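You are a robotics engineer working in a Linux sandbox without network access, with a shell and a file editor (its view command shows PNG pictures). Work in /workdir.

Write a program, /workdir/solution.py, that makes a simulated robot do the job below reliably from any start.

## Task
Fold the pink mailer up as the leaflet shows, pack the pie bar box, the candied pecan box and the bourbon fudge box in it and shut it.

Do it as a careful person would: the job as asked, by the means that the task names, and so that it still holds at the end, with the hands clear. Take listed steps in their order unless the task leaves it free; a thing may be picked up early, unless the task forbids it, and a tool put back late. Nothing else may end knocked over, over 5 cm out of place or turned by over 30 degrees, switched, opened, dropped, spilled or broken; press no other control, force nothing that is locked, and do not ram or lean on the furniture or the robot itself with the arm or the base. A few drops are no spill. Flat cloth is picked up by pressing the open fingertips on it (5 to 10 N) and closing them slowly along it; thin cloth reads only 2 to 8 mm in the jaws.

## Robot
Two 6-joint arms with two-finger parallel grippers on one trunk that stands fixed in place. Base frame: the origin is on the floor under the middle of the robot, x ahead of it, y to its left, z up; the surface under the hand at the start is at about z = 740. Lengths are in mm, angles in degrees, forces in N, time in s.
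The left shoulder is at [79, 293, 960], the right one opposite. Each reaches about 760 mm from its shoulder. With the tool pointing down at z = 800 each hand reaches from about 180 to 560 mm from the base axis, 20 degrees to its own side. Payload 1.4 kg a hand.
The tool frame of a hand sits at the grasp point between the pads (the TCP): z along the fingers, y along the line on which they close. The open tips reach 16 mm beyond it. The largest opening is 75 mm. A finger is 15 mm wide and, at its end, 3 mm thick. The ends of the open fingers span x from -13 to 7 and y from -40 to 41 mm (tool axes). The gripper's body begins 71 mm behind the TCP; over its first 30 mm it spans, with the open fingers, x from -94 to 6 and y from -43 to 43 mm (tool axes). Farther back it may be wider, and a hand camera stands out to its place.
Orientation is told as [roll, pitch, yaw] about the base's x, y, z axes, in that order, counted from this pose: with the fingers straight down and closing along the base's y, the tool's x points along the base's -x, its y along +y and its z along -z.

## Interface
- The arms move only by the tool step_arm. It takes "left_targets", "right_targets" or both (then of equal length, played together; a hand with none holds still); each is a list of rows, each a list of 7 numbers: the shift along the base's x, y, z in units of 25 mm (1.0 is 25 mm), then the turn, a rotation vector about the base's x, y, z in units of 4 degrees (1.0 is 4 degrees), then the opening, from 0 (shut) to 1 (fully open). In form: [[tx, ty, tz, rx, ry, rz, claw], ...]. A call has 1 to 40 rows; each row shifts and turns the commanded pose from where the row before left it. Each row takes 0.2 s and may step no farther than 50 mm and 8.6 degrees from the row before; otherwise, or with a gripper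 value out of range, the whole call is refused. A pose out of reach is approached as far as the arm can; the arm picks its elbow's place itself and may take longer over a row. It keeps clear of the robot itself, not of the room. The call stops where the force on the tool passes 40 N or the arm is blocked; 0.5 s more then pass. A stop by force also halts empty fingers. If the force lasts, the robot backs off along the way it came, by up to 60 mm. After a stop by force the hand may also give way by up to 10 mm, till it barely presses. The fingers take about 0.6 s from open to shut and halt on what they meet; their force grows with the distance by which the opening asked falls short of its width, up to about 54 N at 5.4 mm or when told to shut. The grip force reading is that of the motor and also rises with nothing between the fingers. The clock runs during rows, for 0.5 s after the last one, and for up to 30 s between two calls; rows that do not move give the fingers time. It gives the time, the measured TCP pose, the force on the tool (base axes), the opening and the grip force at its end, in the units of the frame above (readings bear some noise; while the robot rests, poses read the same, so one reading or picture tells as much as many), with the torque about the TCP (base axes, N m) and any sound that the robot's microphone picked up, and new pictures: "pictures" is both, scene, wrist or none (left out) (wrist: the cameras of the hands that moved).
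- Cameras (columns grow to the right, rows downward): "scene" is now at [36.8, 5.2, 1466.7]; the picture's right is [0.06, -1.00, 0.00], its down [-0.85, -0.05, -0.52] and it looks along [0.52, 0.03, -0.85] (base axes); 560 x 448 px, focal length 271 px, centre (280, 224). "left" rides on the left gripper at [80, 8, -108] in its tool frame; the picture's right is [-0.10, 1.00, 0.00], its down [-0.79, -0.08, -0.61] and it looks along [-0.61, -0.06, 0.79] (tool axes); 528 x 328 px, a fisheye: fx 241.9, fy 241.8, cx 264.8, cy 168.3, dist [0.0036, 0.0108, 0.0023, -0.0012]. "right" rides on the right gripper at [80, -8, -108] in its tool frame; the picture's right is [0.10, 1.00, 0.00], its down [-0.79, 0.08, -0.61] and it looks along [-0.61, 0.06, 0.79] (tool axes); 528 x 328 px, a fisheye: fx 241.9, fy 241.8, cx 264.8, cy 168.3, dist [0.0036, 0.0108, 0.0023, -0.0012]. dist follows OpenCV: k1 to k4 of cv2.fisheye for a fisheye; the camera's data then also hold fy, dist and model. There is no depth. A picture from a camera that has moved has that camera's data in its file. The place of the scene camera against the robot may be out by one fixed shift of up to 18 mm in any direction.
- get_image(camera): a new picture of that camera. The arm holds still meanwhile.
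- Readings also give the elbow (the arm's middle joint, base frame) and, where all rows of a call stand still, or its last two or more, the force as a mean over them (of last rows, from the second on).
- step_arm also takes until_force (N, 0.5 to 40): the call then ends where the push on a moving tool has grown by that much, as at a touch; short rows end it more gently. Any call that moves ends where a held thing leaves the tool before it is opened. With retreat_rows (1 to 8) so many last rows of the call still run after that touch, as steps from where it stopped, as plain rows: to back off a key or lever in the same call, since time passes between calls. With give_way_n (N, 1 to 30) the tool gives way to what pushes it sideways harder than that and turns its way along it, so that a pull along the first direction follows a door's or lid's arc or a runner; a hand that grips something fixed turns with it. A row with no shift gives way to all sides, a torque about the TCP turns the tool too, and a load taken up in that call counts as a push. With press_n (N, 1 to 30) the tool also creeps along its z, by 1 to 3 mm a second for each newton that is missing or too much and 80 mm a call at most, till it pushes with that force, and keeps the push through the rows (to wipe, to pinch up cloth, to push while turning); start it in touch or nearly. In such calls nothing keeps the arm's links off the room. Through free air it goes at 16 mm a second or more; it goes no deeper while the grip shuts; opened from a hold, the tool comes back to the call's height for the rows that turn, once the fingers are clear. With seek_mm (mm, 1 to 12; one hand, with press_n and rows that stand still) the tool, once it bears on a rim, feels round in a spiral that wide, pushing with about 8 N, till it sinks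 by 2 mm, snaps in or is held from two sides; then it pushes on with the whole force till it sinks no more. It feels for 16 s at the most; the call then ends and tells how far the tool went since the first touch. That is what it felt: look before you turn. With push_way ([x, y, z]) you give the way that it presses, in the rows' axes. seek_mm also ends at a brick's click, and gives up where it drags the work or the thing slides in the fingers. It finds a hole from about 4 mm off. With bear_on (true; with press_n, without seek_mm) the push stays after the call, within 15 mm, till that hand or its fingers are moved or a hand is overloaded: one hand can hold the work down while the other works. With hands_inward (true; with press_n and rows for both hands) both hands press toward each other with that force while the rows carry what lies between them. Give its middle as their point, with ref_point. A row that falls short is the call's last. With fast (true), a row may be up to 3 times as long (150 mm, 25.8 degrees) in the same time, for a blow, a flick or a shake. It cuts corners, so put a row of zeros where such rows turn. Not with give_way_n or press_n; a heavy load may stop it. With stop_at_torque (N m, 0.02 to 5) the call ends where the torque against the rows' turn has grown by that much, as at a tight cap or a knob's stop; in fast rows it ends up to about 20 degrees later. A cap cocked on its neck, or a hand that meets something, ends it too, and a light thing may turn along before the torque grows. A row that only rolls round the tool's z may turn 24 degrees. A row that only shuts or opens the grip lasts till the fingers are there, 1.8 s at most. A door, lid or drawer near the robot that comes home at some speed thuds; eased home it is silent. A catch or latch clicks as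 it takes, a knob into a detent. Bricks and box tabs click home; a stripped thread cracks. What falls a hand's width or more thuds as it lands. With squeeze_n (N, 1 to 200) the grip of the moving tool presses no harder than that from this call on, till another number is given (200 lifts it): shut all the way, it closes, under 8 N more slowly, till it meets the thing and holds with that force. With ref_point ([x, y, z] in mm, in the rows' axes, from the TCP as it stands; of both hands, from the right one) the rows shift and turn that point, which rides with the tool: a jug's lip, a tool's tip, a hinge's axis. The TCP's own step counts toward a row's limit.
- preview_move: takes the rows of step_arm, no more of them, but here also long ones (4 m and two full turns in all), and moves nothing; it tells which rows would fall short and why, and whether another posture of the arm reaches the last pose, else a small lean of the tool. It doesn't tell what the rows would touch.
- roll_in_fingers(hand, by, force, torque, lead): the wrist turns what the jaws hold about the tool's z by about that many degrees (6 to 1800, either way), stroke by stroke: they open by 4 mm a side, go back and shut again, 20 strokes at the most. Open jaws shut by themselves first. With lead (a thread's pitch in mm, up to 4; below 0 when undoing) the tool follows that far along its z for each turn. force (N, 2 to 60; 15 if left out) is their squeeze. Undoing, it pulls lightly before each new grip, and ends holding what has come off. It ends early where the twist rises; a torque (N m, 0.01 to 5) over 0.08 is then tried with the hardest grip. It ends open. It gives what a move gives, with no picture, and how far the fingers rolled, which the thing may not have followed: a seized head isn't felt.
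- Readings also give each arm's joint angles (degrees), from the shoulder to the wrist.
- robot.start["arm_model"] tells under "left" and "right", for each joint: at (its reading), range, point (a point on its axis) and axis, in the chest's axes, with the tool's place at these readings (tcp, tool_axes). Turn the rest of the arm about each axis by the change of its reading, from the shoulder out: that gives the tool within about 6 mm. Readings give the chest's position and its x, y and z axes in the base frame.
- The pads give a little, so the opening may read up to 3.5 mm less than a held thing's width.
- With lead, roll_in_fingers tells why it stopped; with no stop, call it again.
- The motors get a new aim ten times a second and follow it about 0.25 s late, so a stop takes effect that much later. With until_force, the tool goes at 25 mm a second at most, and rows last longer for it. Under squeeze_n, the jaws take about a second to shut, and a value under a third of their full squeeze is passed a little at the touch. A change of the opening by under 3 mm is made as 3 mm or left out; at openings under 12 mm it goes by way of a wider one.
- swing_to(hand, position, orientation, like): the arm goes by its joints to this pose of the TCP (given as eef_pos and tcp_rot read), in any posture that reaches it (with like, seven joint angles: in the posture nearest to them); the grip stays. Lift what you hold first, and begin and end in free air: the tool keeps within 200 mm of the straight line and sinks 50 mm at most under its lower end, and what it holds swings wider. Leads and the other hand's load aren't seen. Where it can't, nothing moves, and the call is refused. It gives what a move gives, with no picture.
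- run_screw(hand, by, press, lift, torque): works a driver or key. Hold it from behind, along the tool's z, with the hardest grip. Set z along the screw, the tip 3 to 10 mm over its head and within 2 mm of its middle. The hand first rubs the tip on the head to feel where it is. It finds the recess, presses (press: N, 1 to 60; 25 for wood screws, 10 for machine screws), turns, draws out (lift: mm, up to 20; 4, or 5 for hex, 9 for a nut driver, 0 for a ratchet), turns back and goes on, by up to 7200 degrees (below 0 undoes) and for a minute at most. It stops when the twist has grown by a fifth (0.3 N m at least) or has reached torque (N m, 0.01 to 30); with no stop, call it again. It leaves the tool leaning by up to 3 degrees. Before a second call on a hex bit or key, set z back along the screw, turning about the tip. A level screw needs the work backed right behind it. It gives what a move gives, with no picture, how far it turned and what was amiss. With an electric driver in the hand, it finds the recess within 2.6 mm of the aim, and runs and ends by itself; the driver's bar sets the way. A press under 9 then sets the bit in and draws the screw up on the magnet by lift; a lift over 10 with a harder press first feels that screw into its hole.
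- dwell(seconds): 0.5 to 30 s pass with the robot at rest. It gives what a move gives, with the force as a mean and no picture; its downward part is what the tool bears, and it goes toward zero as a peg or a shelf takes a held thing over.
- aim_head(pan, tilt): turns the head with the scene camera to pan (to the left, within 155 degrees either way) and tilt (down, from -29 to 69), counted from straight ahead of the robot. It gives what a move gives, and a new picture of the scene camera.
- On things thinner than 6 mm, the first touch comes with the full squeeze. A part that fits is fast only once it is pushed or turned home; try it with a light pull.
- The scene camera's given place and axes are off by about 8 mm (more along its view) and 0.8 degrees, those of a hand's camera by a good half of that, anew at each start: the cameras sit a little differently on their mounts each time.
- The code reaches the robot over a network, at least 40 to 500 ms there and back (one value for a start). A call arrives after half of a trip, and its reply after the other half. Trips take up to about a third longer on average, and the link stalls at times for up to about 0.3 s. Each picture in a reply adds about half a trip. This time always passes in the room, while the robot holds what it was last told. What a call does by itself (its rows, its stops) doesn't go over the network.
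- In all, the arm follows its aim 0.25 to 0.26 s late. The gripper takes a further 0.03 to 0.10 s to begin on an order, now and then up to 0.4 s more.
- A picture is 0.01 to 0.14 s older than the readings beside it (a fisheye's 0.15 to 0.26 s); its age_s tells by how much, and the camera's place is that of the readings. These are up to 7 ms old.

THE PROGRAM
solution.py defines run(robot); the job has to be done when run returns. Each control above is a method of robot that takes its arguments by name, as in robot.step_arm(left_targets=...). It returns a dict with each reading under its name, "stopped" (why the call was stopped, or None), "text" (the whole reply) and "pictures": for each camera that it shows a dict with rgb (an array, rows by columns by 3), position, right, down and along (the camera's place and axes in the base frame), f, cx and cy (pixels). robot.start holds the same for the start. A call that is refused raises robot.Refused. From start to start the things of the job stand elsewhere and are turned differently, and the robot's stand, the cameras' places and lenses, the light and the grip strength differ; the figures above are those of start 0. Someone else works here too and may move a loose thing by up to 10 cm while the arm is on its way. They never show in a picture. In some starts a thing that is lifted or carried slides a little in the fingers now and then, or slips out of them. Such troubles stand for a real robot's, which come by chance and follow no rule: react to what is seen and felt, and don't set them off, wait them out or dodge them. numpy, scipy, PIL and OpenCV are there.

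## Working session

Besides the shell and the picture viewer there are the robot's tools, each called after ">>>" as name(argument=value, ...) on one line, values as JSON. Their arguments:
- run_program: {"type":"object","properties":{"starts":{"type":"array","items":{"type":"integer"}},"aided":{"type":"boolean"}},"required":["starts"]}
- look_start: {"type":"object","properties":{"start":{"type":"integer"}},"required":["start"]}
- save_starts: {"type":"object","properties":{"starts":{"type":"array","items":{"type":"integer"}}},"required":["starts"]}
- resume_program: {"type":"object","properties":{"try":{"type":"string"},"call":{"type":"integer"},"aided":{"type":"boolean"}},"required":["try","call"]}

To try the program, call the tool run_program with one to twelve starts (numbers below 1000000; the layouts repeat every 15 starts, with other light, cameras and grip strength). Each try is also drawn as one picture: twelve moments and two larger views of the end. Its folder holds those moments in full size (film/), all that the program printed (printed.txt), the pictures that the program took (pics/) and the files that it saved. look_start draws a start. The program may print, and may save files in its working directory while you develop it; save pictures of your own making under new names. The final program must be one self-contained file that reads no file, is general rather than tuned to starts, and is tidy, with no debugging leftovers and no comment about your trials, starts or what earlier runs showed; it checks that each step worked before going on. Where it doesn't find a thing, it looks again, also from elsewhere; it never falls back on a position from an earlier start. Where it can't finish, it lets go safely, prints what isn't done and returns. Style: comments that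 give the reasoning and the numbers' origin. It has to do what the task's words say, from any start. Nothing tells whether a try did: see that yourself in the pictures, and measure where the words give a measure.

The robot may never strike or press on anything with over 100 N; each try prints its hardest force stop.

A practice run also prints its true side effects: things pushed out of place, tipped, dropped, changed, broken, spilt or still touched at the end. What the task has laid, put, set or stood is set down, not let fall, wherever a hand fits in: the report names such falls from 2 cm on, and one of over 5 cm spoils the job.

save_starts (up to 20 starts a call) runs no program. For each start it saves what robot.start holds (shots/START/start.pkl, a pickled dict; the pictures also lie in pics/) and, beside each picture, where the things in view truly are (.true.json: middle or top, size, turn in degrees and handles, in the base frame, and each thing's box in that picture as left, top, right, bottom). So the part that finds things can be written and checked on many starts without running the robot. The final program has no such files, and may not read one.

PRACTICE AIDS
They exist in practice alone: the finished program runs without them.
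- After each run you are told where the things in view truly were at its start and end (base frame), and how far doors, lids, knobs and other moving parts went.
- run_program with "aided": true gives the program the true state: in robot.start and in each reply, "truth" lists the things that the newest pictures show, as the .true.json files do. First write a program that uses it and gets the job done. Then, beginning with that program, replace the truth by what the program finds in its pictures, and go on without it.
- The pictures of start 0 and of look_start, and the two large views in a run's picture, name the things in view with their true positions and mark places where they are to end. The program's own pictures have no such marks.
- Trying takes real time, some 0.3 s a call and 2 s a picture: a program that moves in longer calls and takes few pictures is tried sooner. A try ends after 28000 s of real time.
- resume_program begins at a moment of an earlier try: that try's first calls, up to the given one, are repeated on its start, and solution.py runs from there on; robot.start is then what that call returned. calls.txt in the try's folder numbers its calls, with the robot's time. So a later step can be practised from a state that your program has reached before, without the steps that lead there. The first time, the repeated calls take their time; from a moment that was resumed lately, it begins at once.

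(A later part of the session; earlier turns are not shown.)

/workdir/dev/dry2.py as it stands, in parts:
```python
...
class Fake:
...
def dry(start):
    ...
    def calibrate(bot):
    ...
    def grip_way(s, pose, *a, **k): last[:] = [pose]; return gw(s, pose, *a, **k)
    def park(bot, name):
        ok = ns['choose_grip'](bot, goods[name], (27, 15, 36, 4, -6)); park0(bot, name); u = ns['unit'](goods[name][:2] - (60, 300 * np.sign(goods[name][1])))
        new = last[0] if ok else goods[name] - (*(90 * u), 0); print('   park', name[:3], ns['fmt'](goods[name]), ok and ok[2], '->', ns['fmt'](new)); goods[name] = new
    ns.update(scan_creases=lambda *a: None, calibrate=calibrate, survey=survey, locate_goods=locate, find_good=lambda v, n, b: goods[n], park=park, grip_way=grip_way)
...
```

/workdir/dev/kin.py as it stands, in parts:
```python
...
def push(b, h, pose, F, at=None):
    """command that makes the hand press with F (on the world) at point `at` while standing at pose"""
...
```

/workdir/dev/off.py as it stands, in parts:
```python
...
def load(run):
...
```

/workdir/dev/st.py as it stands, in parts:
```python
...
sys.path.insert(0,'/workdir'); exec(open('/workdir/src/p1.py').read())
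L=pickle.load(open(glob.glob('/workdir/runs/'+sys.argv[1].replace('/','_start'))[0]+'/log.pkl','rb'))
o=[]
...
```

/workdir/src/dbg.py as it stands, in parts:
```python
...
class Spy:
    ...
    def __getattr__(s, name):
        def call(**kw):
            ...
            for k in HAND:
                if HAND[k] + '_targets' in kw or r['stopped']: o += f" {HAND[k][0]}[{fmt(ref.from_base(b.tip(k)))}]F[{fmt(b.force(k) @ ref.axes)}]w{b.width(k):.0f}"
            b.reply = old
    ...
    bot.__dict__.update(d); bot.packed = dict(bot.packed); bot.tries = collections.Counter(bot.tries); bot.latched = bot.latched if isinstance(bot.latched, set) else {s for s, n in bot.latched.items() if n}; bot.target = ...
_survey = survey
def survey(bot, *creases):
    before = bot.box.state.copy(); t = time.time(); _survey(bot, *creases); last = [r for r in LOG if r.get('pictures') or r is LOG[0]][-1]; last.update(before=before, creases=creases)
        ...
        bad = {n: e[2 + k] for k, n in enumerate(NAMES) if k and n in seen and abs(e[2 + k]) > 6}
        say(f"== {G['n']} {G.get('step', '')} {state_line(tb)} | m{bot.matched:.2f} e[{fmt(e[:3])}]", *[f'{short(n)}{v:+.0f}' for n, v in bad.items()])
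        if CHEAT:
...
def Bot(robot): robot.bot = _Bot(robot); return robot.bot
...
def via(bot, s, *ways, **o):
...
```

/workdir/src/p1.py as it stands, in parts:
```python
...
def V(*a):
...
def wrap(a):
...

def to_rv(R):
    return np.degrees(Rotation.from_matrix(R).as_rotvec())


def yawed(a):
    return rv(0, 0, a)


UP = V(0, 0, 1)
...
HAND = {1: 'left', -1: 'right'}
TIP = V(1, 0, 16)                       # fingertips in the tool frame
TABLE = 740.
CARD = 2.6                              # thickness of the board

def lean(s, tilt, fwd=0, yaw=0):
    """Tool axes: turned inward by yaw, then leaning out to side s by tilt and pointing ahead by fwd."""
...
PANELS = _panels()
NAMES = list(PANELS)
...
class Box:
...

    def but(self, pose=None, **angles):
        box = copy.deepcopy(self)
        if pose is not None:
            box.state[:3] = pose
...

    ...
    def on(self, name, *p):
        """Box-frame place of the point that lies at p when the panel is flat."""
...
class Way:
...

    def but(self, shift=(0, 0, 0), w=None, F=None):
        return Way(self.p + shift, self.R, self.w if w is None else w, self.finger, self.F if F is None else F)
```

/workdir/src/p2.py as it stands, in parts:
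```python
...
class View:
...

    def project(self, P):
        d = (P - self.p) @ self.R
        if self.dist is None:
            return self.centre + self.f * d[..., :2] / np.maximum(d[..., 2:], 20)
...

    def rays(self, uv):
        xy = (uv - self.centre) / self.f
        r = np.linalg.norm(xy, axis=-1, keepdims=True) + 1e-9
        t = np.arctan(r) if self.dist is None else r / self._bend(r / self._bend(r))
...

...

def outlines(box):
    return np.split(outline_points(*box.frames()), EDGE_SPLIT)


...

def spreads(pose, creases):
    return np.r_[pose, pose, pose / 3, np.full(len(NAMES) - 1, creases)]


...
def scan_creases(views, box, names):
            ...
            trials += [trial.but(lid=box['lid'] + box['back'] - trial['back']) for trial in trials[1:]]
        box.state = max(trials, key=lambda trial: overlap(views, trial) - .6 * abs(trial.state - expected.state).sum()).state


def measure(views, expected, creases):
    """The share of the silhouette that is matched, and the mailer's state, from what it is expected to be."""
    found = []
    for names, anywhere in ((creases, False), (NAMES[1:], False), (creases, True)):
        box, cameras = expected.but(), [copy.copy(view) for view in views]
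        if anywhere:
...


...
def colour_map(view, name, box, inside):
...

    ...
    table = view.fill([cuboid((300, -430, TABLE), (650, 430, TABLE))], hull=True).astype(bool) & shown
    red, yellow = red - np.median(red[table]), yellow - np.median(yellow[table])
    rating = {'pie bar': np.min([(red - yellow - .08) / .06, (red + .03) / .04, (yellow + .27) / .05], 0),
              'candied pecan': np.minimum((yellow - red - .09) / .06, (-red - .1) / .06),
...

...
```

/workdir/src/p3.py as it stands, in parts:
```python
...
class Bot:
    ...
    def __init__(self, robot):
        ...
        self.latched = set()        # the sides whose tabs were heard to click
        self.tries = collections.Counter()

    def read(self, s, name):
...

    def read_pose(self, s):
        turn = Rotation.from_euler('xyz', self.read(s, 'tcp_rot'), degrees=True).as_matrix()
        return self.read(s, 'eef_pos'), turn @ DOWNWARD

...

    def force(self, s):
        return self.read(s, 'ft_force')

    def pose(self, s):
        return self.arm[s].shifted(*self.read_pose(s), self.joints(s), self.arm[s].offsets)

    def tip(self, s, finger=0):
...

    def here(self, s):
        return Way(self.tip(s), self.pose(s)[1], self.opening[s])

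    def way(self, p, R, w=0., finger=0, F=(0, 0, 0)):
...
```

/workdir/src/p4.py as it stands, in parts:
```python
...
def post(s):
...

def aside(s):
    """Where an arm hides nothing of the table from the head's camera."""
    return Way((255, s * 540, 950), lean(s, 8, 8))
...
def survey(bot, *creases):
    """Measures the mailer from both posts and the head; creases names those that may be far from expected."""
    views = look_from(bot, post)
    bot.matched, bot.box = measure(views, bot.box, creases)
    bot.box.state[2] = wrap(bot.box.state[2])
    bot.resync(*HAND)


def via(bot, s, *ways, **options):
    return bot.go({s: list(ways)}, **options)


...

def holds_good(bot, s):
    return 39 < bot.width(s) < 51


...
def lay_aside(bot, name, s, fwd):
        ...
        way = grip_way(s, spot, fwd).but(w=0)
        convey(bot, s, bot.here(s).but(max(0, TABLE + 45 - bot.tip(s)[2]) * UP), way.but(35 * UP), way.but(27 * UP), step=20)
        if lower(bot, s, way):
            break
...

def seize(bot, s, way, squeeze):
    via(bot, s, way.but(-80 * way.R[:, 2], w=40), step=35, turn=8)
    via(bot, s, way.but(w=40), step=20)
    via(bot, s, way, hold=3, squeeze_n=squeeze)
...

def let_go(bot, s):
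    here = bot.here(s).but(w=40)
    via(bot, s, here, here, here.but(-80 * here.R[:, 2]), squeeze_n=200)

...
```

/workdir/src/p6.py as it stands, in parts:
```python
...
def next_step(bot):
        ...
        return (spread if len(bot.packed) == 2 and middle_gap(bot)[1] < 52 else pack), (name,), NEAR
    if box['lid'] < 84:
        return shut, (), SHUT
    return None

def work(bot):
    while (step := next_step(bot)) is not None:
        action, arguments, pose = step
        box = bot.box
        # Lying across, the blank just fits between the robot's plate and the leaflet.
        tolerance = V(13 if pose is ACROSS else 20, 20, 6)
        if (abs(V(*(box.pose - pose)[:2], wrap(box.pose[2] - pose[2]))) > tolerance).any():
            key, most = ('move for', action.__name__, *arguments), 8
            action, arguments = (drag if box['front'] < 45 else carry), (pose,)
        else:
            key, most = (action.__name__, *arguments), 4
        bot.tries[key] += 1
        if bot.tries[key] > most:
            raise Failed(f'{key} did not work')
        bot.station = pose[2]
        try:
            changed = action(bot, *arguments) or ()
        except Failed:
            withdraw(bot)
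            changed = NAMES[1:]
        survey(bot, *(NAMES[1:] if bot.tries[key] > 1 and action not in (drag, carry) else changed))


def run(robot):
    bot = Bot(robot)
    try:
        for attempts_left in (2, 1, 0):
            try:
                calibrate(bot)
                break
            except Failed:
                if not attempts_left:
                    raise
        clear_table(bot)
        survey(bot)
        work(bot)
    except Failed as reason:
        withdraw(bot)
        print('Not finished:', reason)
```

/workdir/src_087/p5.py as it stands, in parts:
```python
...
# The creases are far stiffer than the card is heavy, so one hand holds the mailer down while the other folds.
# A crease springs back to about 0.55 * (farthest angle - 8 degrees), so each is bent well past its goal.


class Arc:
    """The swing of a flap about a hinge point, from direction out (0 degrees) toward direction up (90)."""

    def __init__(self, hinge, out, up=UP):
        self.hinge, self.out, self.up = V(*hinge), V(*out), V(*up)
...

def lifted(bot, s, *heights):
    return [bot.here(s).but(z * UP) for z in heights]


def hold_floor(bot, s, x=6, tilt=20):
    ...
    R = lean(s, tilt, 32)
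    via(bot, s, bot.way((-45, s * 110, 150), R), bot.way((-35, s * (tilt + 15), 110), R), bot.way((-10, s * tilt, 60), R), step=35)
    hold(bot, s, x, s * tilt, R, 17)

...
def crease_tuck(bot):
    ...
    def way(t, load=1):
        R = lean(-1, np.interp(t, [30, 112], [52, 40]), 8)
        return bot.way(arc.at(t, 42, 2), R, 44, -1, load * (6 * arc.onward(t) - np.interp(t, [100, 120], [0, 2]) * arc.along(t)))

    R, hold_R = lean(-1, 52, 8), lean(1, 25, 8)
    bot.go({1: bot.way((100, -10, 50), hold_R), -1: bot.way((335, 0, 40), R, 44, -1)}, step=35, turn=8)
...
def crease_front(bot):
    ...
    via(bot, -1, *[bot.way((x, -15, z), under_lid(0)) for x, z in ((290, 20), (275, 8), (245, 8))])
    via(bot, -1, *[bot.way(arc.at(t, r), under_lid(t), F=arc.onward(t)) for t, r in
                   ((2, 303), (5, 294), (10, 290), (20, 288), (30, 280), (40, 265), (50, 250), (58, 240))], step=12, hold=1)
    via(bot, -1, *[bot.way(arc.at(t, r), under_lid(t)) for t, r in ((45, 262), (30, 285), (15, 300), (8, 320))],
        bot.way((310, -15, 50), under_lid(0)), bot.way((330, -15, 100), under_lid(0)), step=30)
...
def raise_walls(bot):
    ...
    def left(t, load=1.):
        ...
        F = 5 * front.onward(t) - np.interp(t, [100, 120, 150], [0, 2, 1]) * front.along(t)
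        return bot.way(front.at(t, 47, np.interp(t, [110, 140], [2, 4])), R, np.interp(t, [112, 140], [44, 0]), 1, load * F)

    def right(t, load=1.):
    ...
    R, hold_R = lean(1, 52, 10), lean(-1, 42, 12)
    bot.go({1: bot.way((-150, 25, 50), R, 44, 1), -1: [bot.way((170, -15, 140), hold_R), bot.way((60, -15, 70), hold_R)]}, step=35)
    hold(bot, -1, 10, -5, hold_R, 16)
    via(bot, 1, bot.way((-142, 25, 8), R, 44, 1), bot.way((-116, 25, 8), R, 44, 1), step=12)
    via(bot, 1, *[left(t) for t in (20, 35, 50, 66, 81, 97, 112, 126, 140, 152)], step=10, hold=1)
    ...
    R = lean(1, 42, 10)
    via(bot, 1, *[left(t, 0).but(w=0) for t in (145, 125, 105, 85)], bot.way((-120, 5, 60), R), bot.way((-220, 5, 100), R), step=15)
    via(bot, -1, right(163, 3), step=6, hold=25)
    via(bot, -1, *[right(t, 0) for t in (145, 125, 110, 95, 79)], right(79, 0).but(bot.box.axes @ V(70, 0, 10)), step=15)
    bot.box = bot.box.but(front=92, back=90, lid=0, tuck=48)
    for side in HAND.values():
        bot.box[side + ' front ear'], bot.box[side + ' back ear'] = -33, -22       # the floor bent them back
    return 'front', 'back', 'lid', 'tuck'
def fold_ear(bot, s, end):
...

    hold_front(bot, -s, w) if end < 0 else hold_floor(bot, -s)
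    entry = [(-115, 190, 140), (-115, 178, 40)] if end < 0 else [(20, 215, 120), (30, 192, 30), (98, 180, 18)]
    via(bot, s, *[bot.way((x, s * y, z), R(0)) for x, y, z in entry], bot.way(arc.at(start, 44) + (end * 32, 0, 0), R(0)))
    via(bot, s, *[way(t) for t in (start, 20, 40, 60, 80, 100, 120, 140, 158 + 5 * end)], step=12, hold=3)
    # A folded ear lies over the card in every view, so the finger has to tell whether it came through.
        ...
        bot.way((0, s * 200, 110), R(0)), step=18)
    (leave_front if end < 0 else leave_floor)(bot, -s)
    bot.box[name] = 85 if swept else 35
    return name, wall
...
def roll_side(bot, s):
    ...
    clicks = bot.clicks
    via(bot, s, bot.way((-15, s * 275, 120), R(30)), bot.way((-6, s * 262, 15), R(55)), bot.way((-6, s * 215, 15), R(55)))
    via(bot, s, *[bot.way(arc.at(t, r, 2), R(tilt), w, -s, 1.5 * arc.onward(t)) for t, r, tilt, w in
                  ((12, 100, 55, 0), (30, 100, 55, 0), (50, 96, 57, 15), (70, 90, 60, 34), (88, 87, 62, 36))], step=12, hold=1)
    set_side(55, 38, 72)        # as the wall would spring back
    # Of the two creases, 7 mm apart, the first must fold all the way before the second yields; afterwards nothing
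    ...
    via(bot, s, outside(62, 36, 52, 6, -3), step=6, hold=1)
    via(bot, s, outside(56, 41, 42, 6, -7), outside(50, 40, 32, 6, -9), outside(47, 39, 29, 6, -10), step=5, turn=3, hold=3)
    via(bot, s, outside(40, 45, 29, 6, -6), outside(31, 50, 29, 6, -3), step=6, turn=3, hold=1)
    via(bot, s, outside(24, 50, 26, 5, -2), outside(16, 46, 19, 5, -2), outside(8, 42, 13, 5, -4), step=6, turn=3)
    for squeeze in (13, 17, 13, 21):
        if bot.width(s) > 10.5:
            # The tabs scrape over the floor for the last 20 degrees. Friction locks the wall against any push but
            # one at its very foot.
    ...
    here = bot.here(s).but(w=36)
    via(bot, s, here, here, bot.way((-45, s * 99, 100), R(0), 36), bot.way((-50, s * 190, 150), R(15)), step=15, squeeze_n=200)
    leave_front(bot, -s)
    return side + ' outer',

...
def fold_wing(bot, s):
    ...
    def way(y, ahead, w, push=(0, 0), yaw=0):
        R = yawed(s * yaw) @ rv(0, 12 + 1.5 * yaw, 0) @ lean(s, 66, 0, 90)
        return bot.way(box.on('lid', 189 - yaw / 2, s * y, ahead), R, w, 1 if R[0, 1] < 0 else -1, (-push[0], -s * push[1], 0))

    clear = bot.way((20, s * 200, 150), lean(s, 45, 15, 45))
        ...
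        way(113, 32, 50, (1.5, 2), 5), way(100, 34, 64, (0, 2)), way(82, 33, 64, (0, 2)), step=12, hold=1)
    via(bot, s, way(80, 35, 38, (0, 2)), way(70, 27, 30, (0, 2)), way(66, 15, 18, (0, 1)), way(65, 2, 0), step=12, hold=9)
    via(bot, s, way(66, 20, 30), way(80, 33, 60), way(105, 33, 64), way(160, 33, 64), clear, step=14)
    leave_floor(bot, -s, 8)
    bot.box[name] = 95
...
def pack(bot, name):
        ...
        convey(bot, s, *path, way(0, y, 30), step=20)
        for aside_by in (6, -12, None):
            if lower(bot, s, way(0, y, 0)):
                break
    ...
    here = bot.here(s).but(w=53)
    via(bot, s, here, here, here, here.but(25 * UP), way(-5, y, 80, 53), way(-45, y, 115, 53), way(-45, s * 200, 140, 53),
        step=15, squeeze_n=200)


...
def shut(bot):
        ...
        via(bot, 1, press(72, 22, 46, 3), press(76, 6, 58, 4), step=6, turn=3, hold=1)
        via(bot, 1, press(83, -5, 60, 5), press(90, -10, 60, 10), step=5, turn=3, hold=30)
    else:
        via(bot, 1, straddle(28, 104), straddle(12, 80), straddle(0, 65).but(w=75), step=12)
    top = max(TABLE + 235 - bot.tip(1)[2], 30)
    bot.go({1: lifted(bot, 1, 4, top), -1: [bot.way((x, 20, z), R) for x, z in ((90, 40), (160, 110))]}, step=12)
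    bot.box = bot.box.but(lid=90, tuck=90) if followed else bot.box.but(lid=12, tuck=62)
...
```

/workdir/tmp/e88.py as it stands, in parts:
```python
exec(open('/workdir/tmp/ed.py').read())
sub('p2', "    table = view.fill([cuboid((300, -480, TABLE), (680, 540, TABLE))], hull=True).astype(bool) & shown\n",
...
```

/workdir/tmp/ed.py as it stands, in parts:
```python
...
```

```bash
cd /workdir && cat > tmp/e1.py <<'EOF'
exec(open('/workdir/tmp/ed.py').read())
# --- shut check by touch
sub('p3',"        self.tries = collections.Counter()\n","        self.lid_home = False       # whether the lid was felt to go all the way down\n        self.tries = collections.Counter()\n")
sub('p5',"""        via(bot, 1, press(83, -5, 60, 5), press(90, -10, 60, 10), step=5, turn=3, hold=30)
""","""        via(bot, 1, press(83, -5, 60, 5), press(90, -10, 60, 10), step=5, turn=3, hold=30)
        # The cameras can hardly tell the last ten degrees. The tips' midpoint ends 70 mm over the table on a shut
        # lid, and about 80 mm where a flap is caught.
        bot.lid_home = bot.tip(1)[2] < TABLE + 75
""")
sub('p6',"""    if box['lid'] < 84:
        return shut""","""    if not bot.lid_home or box['lid'] < 70:       # with its tuck flap outside, the lid springs back to 55 degrees
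        return shut""")
# --- survey looks again
sub('p4',"""def aside(s):
""","""def high_post(s):
    \"\"\"A second viewpoint, from which other faces of the card catch the light.\"\"\"
    return Way((350, s * 290, 1010), lean(s, 22, 12, 60))


def aside(s):
""")
sub('p4',"""    views = look_from(bot, post)
    bot.matched, bot.box = measure(views, bot.box, creases)
    bot.box.state[2] = wrap(bot.box.state[2])
""","""    matched, box = measure(look_from(bot, post), bot.box, creases)
    if matched < .55:       # a right fit matches 60 to 95 % of the silhouette
        second = measure(look_from(bot, high_post), bot.box, creases)
        matched, box = max((matched, box), second, key=lambda found: found[0])
        bot.go({s: post(s) for s in HAND}, hold=2)
    if matched < .3:
        raise Failed('the mailer is not to be made out')
    bot.box = box.but((*box.pose[:2], wrap(box.pose[2])))
""")
# --- harness: matched comes from measure
sub('dbg',"_survey = survey\n","_measure = measure\ndef measure(*a):\n    r = _measure(*a); G['m'] = r[0]; return r\n_survey = survey\n")
s=open('/workdir/src/dbg.py').read().replace('bot.matched',"G.get('m', 0)"); open('/workdir/src/dbg.py','w').write(s)
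# --- run
cut('p6',"def work(bot):",None,'''def work(bot):
    """Does step after step, each from the pose that it needs, and measures the mailer after each."""
    while (step := next_step(bot)) is not None:
        action, arguments, pose = step
        box, what = bot.box, (action.__name__, *arguments)
        # Lying across, the blank just fits between the robot's plate and the leaflet.
        tolerance = V(13 if pose is ACROSS else 20, 20, 6)
        moving = (abs(V(*(box.pose - pose)[:2], wrap(box.pose[2] - pose[2]))) > tolerance).any()
        if moving:
            what, action, arguments = ('move for', *what), drag if box['front'] < 45 else carry, (pose,)
        bot.tries[what] += 1
        if bot.tries[what] > (8 if moving else 4):      # a half turn of the mailer takes up to four moves
            raise Failed(' '.join(map(str, what)) + ' did not work')
        bot.station = pose[2]
        try:
            changed = action(bot, *arguments) or ()
        except Failed:
            withdraw(bot)
            changed = NAMES[1:]
        survey(bot, *(NAMES[1:] if bot.tries[what] > 1 and not moving else changed))


def undone(bot):
    """The parts of the job that are left, in words."""
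    folded = bot.packed or min(bot.box[side + ' wing'] for side in HAND.values()) >= 80
    packing = [f'packing the {name} box' for name in GOODS if name not in bot.packed]
    return ', '.join(([] if folded else ['folding the mailer']) + packing + ['shutting the lid'])


def run(robot):
    """Does the job, or lets go and tells what is left of it."""
    bot = Bot(robot)
    try:
        for attempts_left in (2, 1, 0):
            try:
                calibrate(bot)
                break
            except Failed:
                if not attempts_left:
                    raise
        clear_table(bot)
        survey(bot)
        work(bot)
    except (Failed, robot.Refused) as reason:
        withdraw(bot)
        print(f'Not done: {undone(bot)} ({reason}).')
''')
EOF
python3 tmp/e1.py && cat dev/dry2.py | head -80; awk 'length>120{print FILENAME": "FNR": "length}' src/p[1-6].py
```

```text
# dry run of the new program: ideal arms, expected states
import sys, pickle, json, numpy as np, cv2
from scipy.spatial import cKDTree
ns = {}; exec(open('solution.py').read(), ns); globals().update({k: ns[k] for k in 'V Arm PANELS NAMES Rotation DOWNWARD HAND'.split()})
rv = lambda v: ns['rv'](*v)
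old = open('dev/dry.py').read(); exec(old[old.index('def boxpts'):old.index('NEAR = 12')])
def panel_dist(box, P):
    out = {}
    for k, R, t in zip(NAMES, *box.frames()):
        Q = (P - t) @ R; Q = Q[abs(Q[:, 2]) < 12]
        if not len(Q): continue
        a = np.array(PANELS[k][3], float); b = np.roll(a, -1, 0); e = b - a
        u = np.clip(((Q[:, None, :2] - a) * e).sum(-1) / (e * e).sum(-1), 0, 1); d = np.linalg.norm(Q[:, None, :2] - a - u[..., None] * e, axis=-1).min(1)
        y = Q[:, None, 1]; cr = ((a[:, 1] > y) != (b[:, 1] > y)) & (Q[:, None, 0] < a[:, 0] + (y - a[:, 1]) / (e[:, 1] + 1e-9) * e[:, 0])
        d[cr.sum(1) % 2 == 1] = 0; out[k] = np.hypot(d, Q[:, 2]).min()
    return out
class Fake:
    dry = True
    class Refused(Exception): pass
    def __init__(s, st):
        s.start = st; s.r = dict(st); s.A = {h: Arm(st, h) for h in ('left', 'right')}; s.t = 0; s.last = {}; s.n = 0
        s.c = {h: [V(*st[h + '_eef_pos']), Rotation.from_euler('xyz', st[h + '_tcp_rot'], degrees=True).as_matrix() @ DOWNWARD, np.array(st[h + '_joint angles'])[s.A[h].used], st[h + '_width']] for h in s.A}
    def step_arm(s, **kw):
        rows = {h: kw[h + '_targets'] for h in s.A if h + '_targets' in kw}; msg = {}; s.n += 1
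        def rep(k, v, i):
            if k not in msg or v < msg[k][0]: msg[k] = (v, i)
        n = len(next(iter(rows.values()))); s.t += .2 * n + .8; who = s.tag.split(':')[0]
        for i in range(n):
            for h, r in rows.items():
                c = s.c[h]; r = np.array(r[i]); assert np.linalg.norm(r[:3]) <= 2 and np.linalg.norm(r[3:6]) <= 2.15
                c[0] = c[0] + 25 * r[:3]; c[1] = rv(4 * r[3:6]) @ c[1]; c[3] = 75 * r[6]; c[2], e = s.A[h].ik(c[0], c[1], c[2])
                if e > 1: rep(h[0] + ' REACH', -e, f'{i} q={c[2].round()}')
                m = np.minimum(c[2] - s.A[h].limits[:, 0], s.A[h].limits[:, 1] - c[2]) - V(0, 0, 12, 0, 0, 0)
                if m.min() < 4: rep(f'{h[0]} lim{m.argmin()}={s.c[h][2][m.argmin()] // 20 * 20:.0f}', m.min(), i)
            if QUICK and i % 2: continue
            P = {h: parts(h, s.A[h], s.c[h][2], s.c[h][3]) for h in s.A}
            al = {h: np.vstack(list(P[h].values()))[::3] for h in P}
            d = cKDTree(al['left']).query(al['right'], distance_upper_bound=40)[0].min()
            if d < 28: rep('ARMS', d, i)
            for h in rows:
                Q = al[h]; d = np.linalg.norm(np.maximum(0, np.c_[Q[:, 0] - 160, abs(Q[:, 1]) - 400, abs(Q[:, 2] - 870) - 25]), axis=1).min()
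                if d < 15: rep(h[0] + ' PLATE', d, i)
                for k, Q in P[h].items():
                    if k not in ('tip', 'finger') and Q[:, 2].min() < 750: rep(f'{h[0]} {k}-table', Q[:, 2].min() - 740, i)
                    if not QUICK and who not in BLIND and (k not in ('tip', 'finger') or who in FULL):
                        for pn, d in panel_dist(BOT[0].box, Q).items():
                            if d < (3 if k in ('tip', 'finger') else 7) and not (k == 'tip' and Q[:, 2].min() < 747): rep(f"{h[0]} {k}-{ns['short'](pn)}", d, i)
        new = {k: v for k, v in msg.items() if s.last.get(k, (99,))[0] > v[0] + .5}; s.last = msg
        if new: print('  !', s.tag, '; '.join(f'{k} {v:.0f}@{i}' for k, (v, i) in new.items()), f'/{n}')
        r = dict(s.r); r['text'] = 'click click' if kw.get('squeeze_n') == 13 else ''; r['stopped'] = None
        for h in s.A:
            p, R, q, w = s.c[h]; r[h + '_eef_pos'] = p; r[h + '_tcp_rot'] = Rotation.from_matrix(R @ DOWNWARD).as_euler('xyz', degrees=True)
            r[h + '_width'] = max(w, 45 if who in ('pick', 'lay_aside', 'pack', 'lower') else 3 if who == 'seize' else 0); r[h + '_joint angles'] = np.insert(q, 2, 0); r[h + '_ft_force'] = V(0, 0, 0)
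        s.r = r; return r
    def aim_head(s, **k): return s.r
    def dwell(s, **k): return s.r
BLIND = ('carry', 'crease_side', 'crease_front', 'raise_walls', 'drag', 'shut'); FULL = ('survey', 'hold_floor', 'leave_floor', 'hold', 'pack', 'spread', 'locate_goods', 'push_upright')
QUICK = 'q' in sys.argv; BOT = []; STATES = []
def dry(start):
    st = pickle.load(open(f'shots/{start}/start.pkl', 'rb')); T = {t['name']: t for t in json.load(open(f'shots/{start}/pics/000_scene.true.json'))['things']}
    goods = {n: V(*T[n + ' box']['centre'][:2], T[n + ' box']['yaw'] + 90) for n in ns['GOODS']}
    def calibrate(bot):
        BOT[:] = [bot]; bot.box = ns['true_box'](T); bot.go({s: ns['aside'](s) for s in HAND})
        mid = np.clip(bot.box.to_base((50, 0, 0))[1], -60, 60)
        for k, (x, y, z, *a) in enumerate(ns['CALIBRATION_POSES']): bot.go({s: ns['Way']((x, mid + (0, 50, -50)[k % 3] + s * y, 740 + z), ns['lean'](s, *a), 30) for s in HAND})
    def survey(bot, *c):
        bot.go({s: ns['post'](s) for s in HAND}, step=40, turn=8); STATES.append(bot.box.but())
        st = ns['G'].get('step', '')
        if st.startswith('pack') and PK: bot.packed[st[6:-2]] = V(3, PK.pop(), 0); goods.pop(st[6:-2])
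        if st == 'spread': bot.packed = {k: V(3, 54 * np.sign(p[1]), 0) for k, p in bot.packed.items()}
        if 'v' in sys.argv: print(ns['G'].get('step'), ns['fmt'](bot.box.pose))
        if 'g' in sys.argv and len(STATES) > 3: raise SystemExit
    def locate(bot, names):
        bot.go({s: ns['aside'](s) for s in HAND}, step=40, turn=8); bot.goods.update({n: goods[n] for n in names})
    PK = []; lower0 = ns['lower']
    def lower(bot, s, way):
        y = bot.box.from_base(way.p)[1]
        if abs(y) < 60: PK.append(y)
        return lower0(bot, s, way)
    ns['lower'] = lower
src/p2.py: 262: 125
src/p4.py: 273: 125
src/p5.py: 46: 131
src/p5.py: 111: 129
src/p5.py: 139: 124
src/p5.py: 155: 124
src/p5.py: 163: 131
src/p5.py: 177: 132
src/p5.py: 179: 121
src/p5.py: 205: 122
src/p5.py: 272: 122
src/p5.py: 274: 127
src/p5.py: 279: 124
src/p5.py: 298: 127
src/p5.py: 325: 127
src/p5.py: 332: 122
src/p5.py: 397: 122
```

```bash
cd /workdir && cat > tmp/e2.py <<'EOF'
exec(open('/workdir/tmp/ed.py').read())
# ---- p1
sub('p1','''def yawed(a):
''','''def yawed(a):
    """Rotation matrix of a turn about the vertical."""
''')
sub('p1','''def to_rv(R):
''','''def to_rv(R):
    """Rotation vector, in degrees, of a matrix."""
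''')
sub('p1','''TABLE = 740.
''','''TABLE = 740.                            # the calibration keeps the table at this height
''')
sub('p1','''    def but(self, pose=None, **angles):
''','''    def but(self, pose=None, **angles):
        """A copy with another pose or other angles."""
''')
sub('p1','''    def but(self, shift=(0, 0, 0), w=None, F=None):
''','''    def but(self, shift=(0, 0, 0), w=None, F=None):
        """A shifted copy, or one with another opening or force."""
''')
# ---- p2
sub('p2','''    def project(self, P):
''','''    def project(self, P):
        """Pixels of base-frame points."""
''')
sub('p2','''    def rays(self, uv):
''','''    def rays(self, uv):
        """Base-frame directions of pixels."""
''')
sub('p2','''def outlines(box):
''','''def outlines(box):
    """Each panel's outline in the base frame."""
''')
sub('p2','''def spreads(pose, creases):
''','''def spreads(pose, creases):
    """Standard deviations of the state; 3 mm of place count as a degree of yaw."""
''')
sub('p2','''        box.state = max(trials, key=lambda trial: overlap(views, trial) - .6 * abs(trial.state - expected.state).sum()).state
''','''        scores = [overlap(views, trial) - .6 * abs(trial.state - expected.state).sum() for trial in trials]
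        box.state = trials[int(np.argmax(scores))].state
''')
sub('p2','''    """The share of the silhouette that is matched, and the mailer's state, from what it is expected to be."""
''','''    """The share of the silhouette that is matched, and the mailer's state, from what it is expected to be.

    While the match is poor the search widens: to all creases, then to the whole table, as someone may have moved it."""
''')
sub('p2','''    red, yellow = red - np.median(red[table]), yellow - np.median(yellow[table])
''','''    table = table if table.any() else shown
    red, yellow = red - np.median(red[table]), yellow - np.median(yellow[table])
''')
# ---- p3
sub('p3','''    def read_pose(self, s):
''','''    def read_pose(self, s):
        """TCP and tool axes as the robot reads them."""
''')
sub('p3','''    def pose(self, s):
''','''    def pose(self, s):
        """TCP and tool axes, corrected by the calibration."""
''')
sub('p3','''    def here(self, s):
''','''    def here(self, s):
        """The waypoint at which a hand is now."""
''')
sub('p3','''    def force(self, s):
        return self.read(s, 'ft_force')

''','')
sub('dbg',"b.force(k)","b.read(k, 'ft_force')")
# ---- p4
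sub('p4','''def via(bot, s, *ways, **options):
''','''def via(bot, s, *ways, **options):
    """Moves one hand through these waypoints."""
''')
sub('p4','''def holds_good(bot, s):
''','''def holds_good(bot, s):
    """A good is 46 mm wide, and the pads give by up to 3.5 mm."""
''')
sub('p4','''        convey(bot, s, bot.here(s).but(max(0, TABLE + 45 - bot.tip(s)[2]) * UP), way.but(35 * UP), way.but(27 * UP), step=20)
''','''        raised = bot.here(s).but(max(0, TABLE + 45 - bot.tip(s)[2]) * UP)
        convey(bot, s, raised, way.but(35 * UP), way.but(27 * UP), step=20)
''')
sub('p4','''def park(bot, name):
''','''def park(bot, name):
    """Moves a good to where it is out of the way and easy to grip."""
''')
sub('p4','''def seize(bot, s, way, squeeze):
''','''def seize(bot, s, way, squeeze):
    """Pinches the front wall at way."""
''')
sub('p4','''def let_go(bot, s):
''','''def let_go(bot, s):
    """Opens the jaws and backs out along the fingers."""
''')
# ---- p5
sub('p5','''# A crease springs back to about 0.55 * (farthest angle - 8 degrees), so each is bent well past its goal.
''','''# A crease springs back to about 0.55 * (farthest angle - 8 degrees), so each is bent well past its goal.
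# Places are in the box frame and follow from PANELS: the floor's creases lie at X = +-64 and Y = +-103, the lid's
# at X = 127 and 251, and the walls are 63 mm high. A fresh crease takes about 0.25 N m, which is 5 N at the 45 mm
# lever of a fingertip; a holding hand presses three times as hard. The leans keep each gripper's body and camera
# off the table, the standing panels and the other arm.
# Each step enters the angles that it expects in bot.box and returns the creases that are to be measured.
''')
sub('p5','''def lifted(bot, s, *heights):
''','''def lifted(bot, s, *heights):
    """Waypoints straight above a hand. A first one of a few millimetres takes the load off before it moves on."""
''')
sub('p5','''    via(bot, s, bot.way((-45, s * 110, 150), R), bot.way((-35, s * (tilt + 15), 110), R), bot.way((-10, s * tilt, 60), R), step=35)
''','''    via(bot, s, *[bot.way((x, s * y, z), R) for x, y, z in ((-45, 110, 150), (-35, tilt + 15, 110), (-10, tilt, 60))],
        step=35)
''')
sub('p5','''        R = lean(-1, np.interp(t, [30, 112], [52, 40]), 8)
        return bot.way(arc.at(t, 42, 2), R, 44, -1, load * (6 * arc.onward(t) - np.interp(t, [100, 120], [0, 2]) * arc.along(t)))
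''','''        R = lean(-1, np.interp(t, [30, 112], [52, 40]), 8)
        F = 6 * arc.onward(t) - np.interp(t, [100, 120], [0, 2]) * arc.along(t)
        return bot.way(arc.at(t, 42, 2), R, 44, -1, load * F)
''')
sub('p5','''    via(bot, -1, *[bot.way(arc.at(t, r), under_lid(t), F=arc.onward(t)) for t, r in
                   ((2, 303), (5, 294), (10, 290), (20, 288), (30, 280), (40, 265), (50, 250), (58, 240))], step=12, hold=1)
''','''    lift = ((2, 303), (5, 294), (10, 290), (20, 288), (30, 280), (40, 265), (50, 250), (58, 240))
    via(bot, -1, *[bot.way(arc.at(t, r), under_lid(t), F=arc.onward(t)) for t, r in lift], step=12, hold=1)
''')
sub('p5','''        return bot.way(front.at(t, 47, np.interp(t, [110, 140], [2, 4])), R, np.interp(t, [112, 140], [44, 0]), 1, load * F)
''','''        p = front.at(t, 47, np.interp(t, [110, 140], [2, 4]))
        return bot.way(p, R, np.interp(t, [112, 140], [44, 0]), 1, load * F)
''')
sub('p5','''    bot.go({1: bot.way((-150, 25, 50), R, 44, 1), -1: [bot.way((170, -15, 140), hold_R), bot.way((60, -15, 70), hold_R)]}, step=35)
''','''    bot.go({1: bot.way((-150, 25, 50), R, 44, 1),
            -1: [bot.way((170, -15, 140), hold_R), bot.way((60, -15, 70), hold_R)]}, step=35)
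''')
sub('p5','''    via(bot, 1, *[left(t, 0).but(w=0) for t in (145, 125, 105, 85)], bot.way((-120, 5, 60), R), bot.way((-220, 5, 100), R), step=15)
    via(bot, -1, right(163, 3), step=6, hold=25)
    via(bot, -1, *[right(t, 0) for t in (145, 125, 110, 95, 79)], right(79, 0).but(bot.box.axes @ V(70, 0, 10)), step=15)
''','''    via(bot, 1, *[left(t, 0).but(w=0) for t in (145, 125, 105, 85)],
        bot.way((-120, 5, 60), R), bot.way((-220, 5, 100), R), step=15)
    via(bot, -1, right(163, 3), step=6, hold=25)        # a crease that is held for some seconds keeps more
    via(bot, -1, *[right(t, 0) for t in (145, 125, 110, 95, 79)],
        right(79, 0).but(bot.box.axes @ V(70, 0, 10)), step=15)
''')
sub('p5','''    hold_front(bot, -s, w) if end < 0 else hold_floor(bot, -s)
    entry = [(-115, 190, 140), (-115, 178, 40)] if end < 0 else [(20, 215, 120), (30, 192, 30), (98, 180, 18)]
    via(bot, s, *[bot.way((x, s * y, z), R(0)) for x, y, z in entry], bot.way(arc.at(start, 44) + (end * 32, 0, 0), R(0)))
''','''    if end < 0:
        hold_front(bot, -s, w)
        entry, leave = [(-115, 190, 140), (-115, 178, 40)], leave_front
    else:
        hold_floor(bot, -s)
        entry, leave = [(20, 215, 120), (30, 192, 30), (98, 180, 18)], leave_floor
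    via(bot, s, *[bot.way((x, s * y, z), R(0)) for x, y, z in entry],
        bot.way(arc.at(start, 44) + (end * 32, 0, 0), R(0)))
''')
sub('p5','''    (leave_front if end < 0 else leave_floor)(bot, -s)
''','''    leave(bot, -s)
''')
sub('p5','''    via(bot, s, bot.way((-15, s * 275, 120), R(30)), bot.way((-6, s * 262, 15), R(55)), bot.way((-6, s * 215, 15), R(55)))
    via(bot, s, *[bot.way(arc.at(t, r, 2), R(tilt), w, -s, 1.5 * arc.onward(t)) for t, r, tilt, w in
                  ((12, 100, 55, 0), (30, 100, 55, 0), (50, 96, 57, 15), (70, 90, 60, 34), (88, 87, 62, 36))], step=12, hold=1)
''','''    via(bot, s, bot.way((-15, s * 275, 120), R(30)), *[bot.way((-6, s * y, 15), R(55)) for y in (262, 215)])
    lift = ((12, 100, 55, 0), (30, 100, 55, 0), (50, 96, 57, 15), (70, 90, 60, 34), (88, 87, 62, 36))
    via(bot, s, *[bot.way(arc.at(t, r, 2), R(tilt), w, -s, 1.5 * arc.onward(t)) for t, r, tilt, w in lift],
        step=12, hold=1)
''')
sub('p5','''    via(bot, s, outside(56, 41, 42, 6, -7), outside(50, 40, 32, 6, -9), outside(47, 39, 29, 6, -10), step=5, turn=3, hold=3)
''','''    via(bot, s, outside(56, 41, 42, 6, -7), outside(50, 40, 32, 6, -9), outside(47, 39, 29, 6, -10),
        step=5, turn=3, hold=3)
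''')
sub('p5','''    via(bot, s, here, here, bot.way((-45, s * 99, 100), R(0), 36), bot.way((-50, s * 190, 150), R(15)), step=15, squeeze_n=200)
''','''    via(bot, s, here, here, bot.way((-45, s * 99, 100), R(0), 36), bot.way((-50, s * 190, 150), R(15)),
        step=15, squeeze_n=200)
''')
sub('p5','''        return bot.way(box.on('lid', 189 - yaw / 2, s * y, ahead), R, w, 1 if R[0, 1] < 0 else -1, (-push[0], -s * push[1], 0))
''','''        p = box.on('lid', 189 - yaw / 2, s * y, ahead)
        return bot.way(p, R, w, 1 if R[0, 1] < 0 else -1, (-push[0], -s * push[1], 0))
''')
sub('p5','''    via(bot, s, way(80, 35, 38, (0, 2)), way(70, 27, 30, (0, 2)), way(66, 15, 18, (0, 1)), way(65, 2, 0), step=12, hold=9)
''','''    via(bot, s, way(80, 35, 38, (0, 2)), way(70, 27, 30, (0, 2)), way(66, 15, 18, (0, 1)), way(65, 2, 0),
        step=12, hold=9)
''')
sub('p5','''    via(bot, s, here, here, here, here.but(25 * UP), way(-5, y, 80, 53), way(-45, y, 115, 53), way(-45, s * 200, 140, 53),
        step=15, squeeze_n=200)
''','''    via(bot, s, here, here, here, here.but(25 * UP), way(-5, y, 80, 53), way(-45, y, 115, 53),
        way(-45, s * 200, 140, 53), step=15, squeeze_n=200)
''')
sub('p5','''        for aside_by in (6, -12, None):
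''','''        for aside_by in (6, -12, None):         # if it lands on a neighbour, it is tried 6 mm to either side
''')
sub('p5','''    for squeeze in (13, 17, 13, 21):
        if bot.width(s) > 10.5:
''','''    for squeeze in (13, 17, 13, 21):
        if bot.width(s) > 10.5:         # the finished double wall is 10 mm thick
''')
EOF
python3 tmp/e2.py && awk 'length>120{print FILENAME": "FNR": "length}' src/p[1-6].py; grep -n "follow(" src/*.py; ./mk "" && OMP_NUM_THREADS=1 python3 dev/dry2.py 4 q
```

```text
src/p5.py:38:def follow(bot, s):
src/p5.py:179:    follow(bot, -1)
   park bou 528,-297,168 27 -> 380,-415,0
   park pie 386,239,52 27 -> 500,415,0
  ! crease_tuck:1274 ARMS 27@12 /13
Not done: shutting the lid (shut did not work).
time 909 calls 330
```

```bash
cd /workdir && sed -n 80,120p dev/dry2.py; grep -n "CALIBRATION\|TABLE" src/p4.py | head -30
```

```text
    ns['lower'] = lower
    park0 = ns['park']; gw = ns['grip_way']; last = []
    def grip_way(s, pose, *a, **k): last[:] = [pose]; return gw(s, pose, *a, **k)
    def park(bot, name):
        ok = ns['choose_grip'](bot, goods[name], (27, 15, 36, 4, -6)); park0(bot, name); u = ns['unit'](goods[name][:2] - (60, 300 * np.sign(goods[name][1])))
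        new = last[0] if ok else goods[name] - (*(90 * u), 0); print('   park', name[:3], ns['fmt'](goods[name]), ok and ok[2], '->', ns['fmt'](new)); goods[name] = new
    ns.update(scan_creases=lambda *a: None, calibrate=calibrate, survey=survey, locate_goods=locate, find_good=lambda v, n, b: goods[n], park=park, grip_way=grip_way)
    ns['_Bot'].views = lambda s: {0: 0, 1: 0, -1: 0}
    order = ns['_Bot'].order; ns['_Bot'].order = lambda b, s, w: order(b, s, w.but(F=(0, 0, 0)))
    f = Fake(st); ns['run'](f); print('time', round(f.t), 'calls', f.n)
    pickle.dump([b.state for b in STATES], open('tmp/states.pkl', 'wb'))
if __name__ == '__main__': dry(sys.argv[1])
39:CALIBRATION_POSES = ((400, 170, 170, 25, 10, 20), (380, 130, 120, 25, 12, 75), (450, 140, 80, 55, 15, 85),
57:    for k, (x, y, z, *angles) in enumerate(CALIBRATION_POSES):
59:        bot.go({s: Way((x, shift + s * y, TABLE + z), lean(s, *angles), 30) for s in HAND},
132:            lower(bot, s, here.but((TABLE + 10 - here.p[2]) * UP))
165:def grip_way(s, pose, fwd, z=TABLE):
203:        behind = Way(V(*pose[:2], TABLE + 9) + u * (edge + 16 + fwd / 4), yawed(heading) @ lean(s, 0, fwd), 20)
275:        raised = bot.here(s).but(max(0, TABLE + 45 - bot.tip(s)[2]) * UP)
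399:        return Way((*way.p[:2], TABLE + 250), rv(-s * 20, -20, 0) @ way.R, 40)
```

```bash
cd /workdir && cat > tmp/bk.py <<'EOF'
import pickle,glob,sys,numpy as np
ns={}; exec(open('solution.py').read(),ns); N=ns['NAMES']
for d in sorted(glob.glob('runs/087_start*')):
    L=pickle.load(open(d+'/log.pkl','rb')); S=[r for r in L if 'snap' in r][-5:]
    o=d[5:]
    for r in S:
        st=pickle.loads(r['snap'])['state']; T=ns['true_box'](r['T'])
        o+=' | '+' '.join(f"{n[:2]}{st[2+N.index(n)]:.0f}/{T[n]:.0f}" for n in ('front','back','lid','tuck'))
    print(o)
EOF
OMP_NUM_THREADS=1 python3 tmp/bk.py
```

```text
087_start15 | fr91/90 ba89/89 li-24/-24 tu44/44 | fr92/90 ba89/89 li-24/-24 tu44/44 | fr95/91 ba89/89 li-22/-23 tu43/44 | fr94/91 ba88/90 li-19/-22 tu44/44 | fr93/89 ba90/91 li94/91 tu90/89
087_start18 | fr91/90 ba90/89 li-25/-25 tu43/43 | fr95/91 ba90/89 li-25/-24 tu42/43 | fr93/91 ba89/89 li-22/-23 tu44/43 | fr94/91 ba87/90 li-21/-25 tu53/55 | fr90/89 ba88/91 li95/91 tu90/89
087_start26 | fr92/90 ba88/89 li-23/-24 tu46/44 | fr94/91 ba89/89 li-23/-22 tu43/44 | fr94/91 ba88/90 li-20/-22 tu44/44 | fr90/89 ba89/91 li82/90 tu90/89 | fr89/89 ba89/91 li100/91 tu90/88
087_start27 | fr91/90 ba89/89 li-25/-25 tu46/44 | fr91/90 ba89/89 li-25/-25 tu45/44 | fr94/91 ba88/89 li-24/-24 tu44/44 | fr94/91 ba87/90 li-19/-22 tu45/45 | fr89/89 ba89/91 li95/89 tu77/90
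087_start28 | fr90/90 ba90/89 li-27/-26 tu46/43 | fr86/90 ba90/89 li-27/-26 tu47/43 | fr77/90 ba91/89 li-28/-26 tu45/43 | fr72/90 ba91/89 li-28/-26 tu43/43 | fr87/90 ba92/89 li-30/-26 tu44/43
087_start32 | fr91/91 ba91/89 li-27/-25 tu46/44 | fr91/91 ba91/89 li-27/-25 tu46/44 | fr91/91 ba91/89 li-28/-25 tu46/44 | fr91/90 ba91/89 li-28/-25 tu46/44 | fr91/90 ba91/89 li-27/-25 tu46/44
087_start34 | fr91/90 ba89/89 li-24/-25 tu48/46 | fr91/90 ba89/89 li-25/-25 tu48/46 | fr93/91 ba89/89 li-24/-24 tu48/46 | fr92/91 ba87/90 li-21/-23 tu47/46 | fr89/89 ba91/91 li90/89 tu90/90
087_start35 | fr91/90 ba89/89 li-25/-26 tu49/45 | fr91/90 ba89/89 li-25/-26 tu48/45 | fr94/91 ba90/89 li-25/-25 tu48/45 | fr93/91 ba88/90 li-20/-24 tu45/45 | fr93/89 ba90/91 li93/91 tu90/89
087_start39 | fr91/90 ba90/89 li-26/-25 tu47/45 | fr91/90 ba89/89 li-26/-25 tu47/45 | fr94/91 ba89/89 li-25/-24 tu47/45 | fr94/91 ba88/90 li-22/-23 tu46/45 | fr89/89 ba90/91 li91/90 tu90/90
087_start44 | fr91/90 ba89/89 li-26/-26 tu44/43 | fr92/90 ba90/89 li-26/-26 tu43/43 | fr94/90 ba90/89 li-25/-24 tu41/43 | fr94/91 ba88/90 li-21/-23 tu44/43 | fr90/89 ba90/91 li93/91 tu90/89
```

```bash
cd /workdir && cat > tmp/e3.py <<'EOF'
exec(open('/workdir/tmp/ed.py').read())
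sub('p5',"press(83, -5, 60, 5), press(90, -10, 60, 10), step=5","press(83, -5, 60, 5), press(180 - bot.box['back'], -10, 60, 7), step=5")
EOF
python3 tmp/e3.py; ./mk "" && OMP_NUM_THREADS=1 python3 dev/dry2.py 4 q; ./mk final; python3 -m pyflakes solution.py 2>&1 | head; wc solution.py; cp -r src src_088
```

```text
   park bou 528,-297,168 27 -> 380,-415,0
   park pie 386,239,52 27 -> 500,415,0
  ! crease_tuck:1274 ARMS 27@12 /13
time 796 calls 300
python3.13: No module named pyflakes
 1708 12199 84013 solution.py
```

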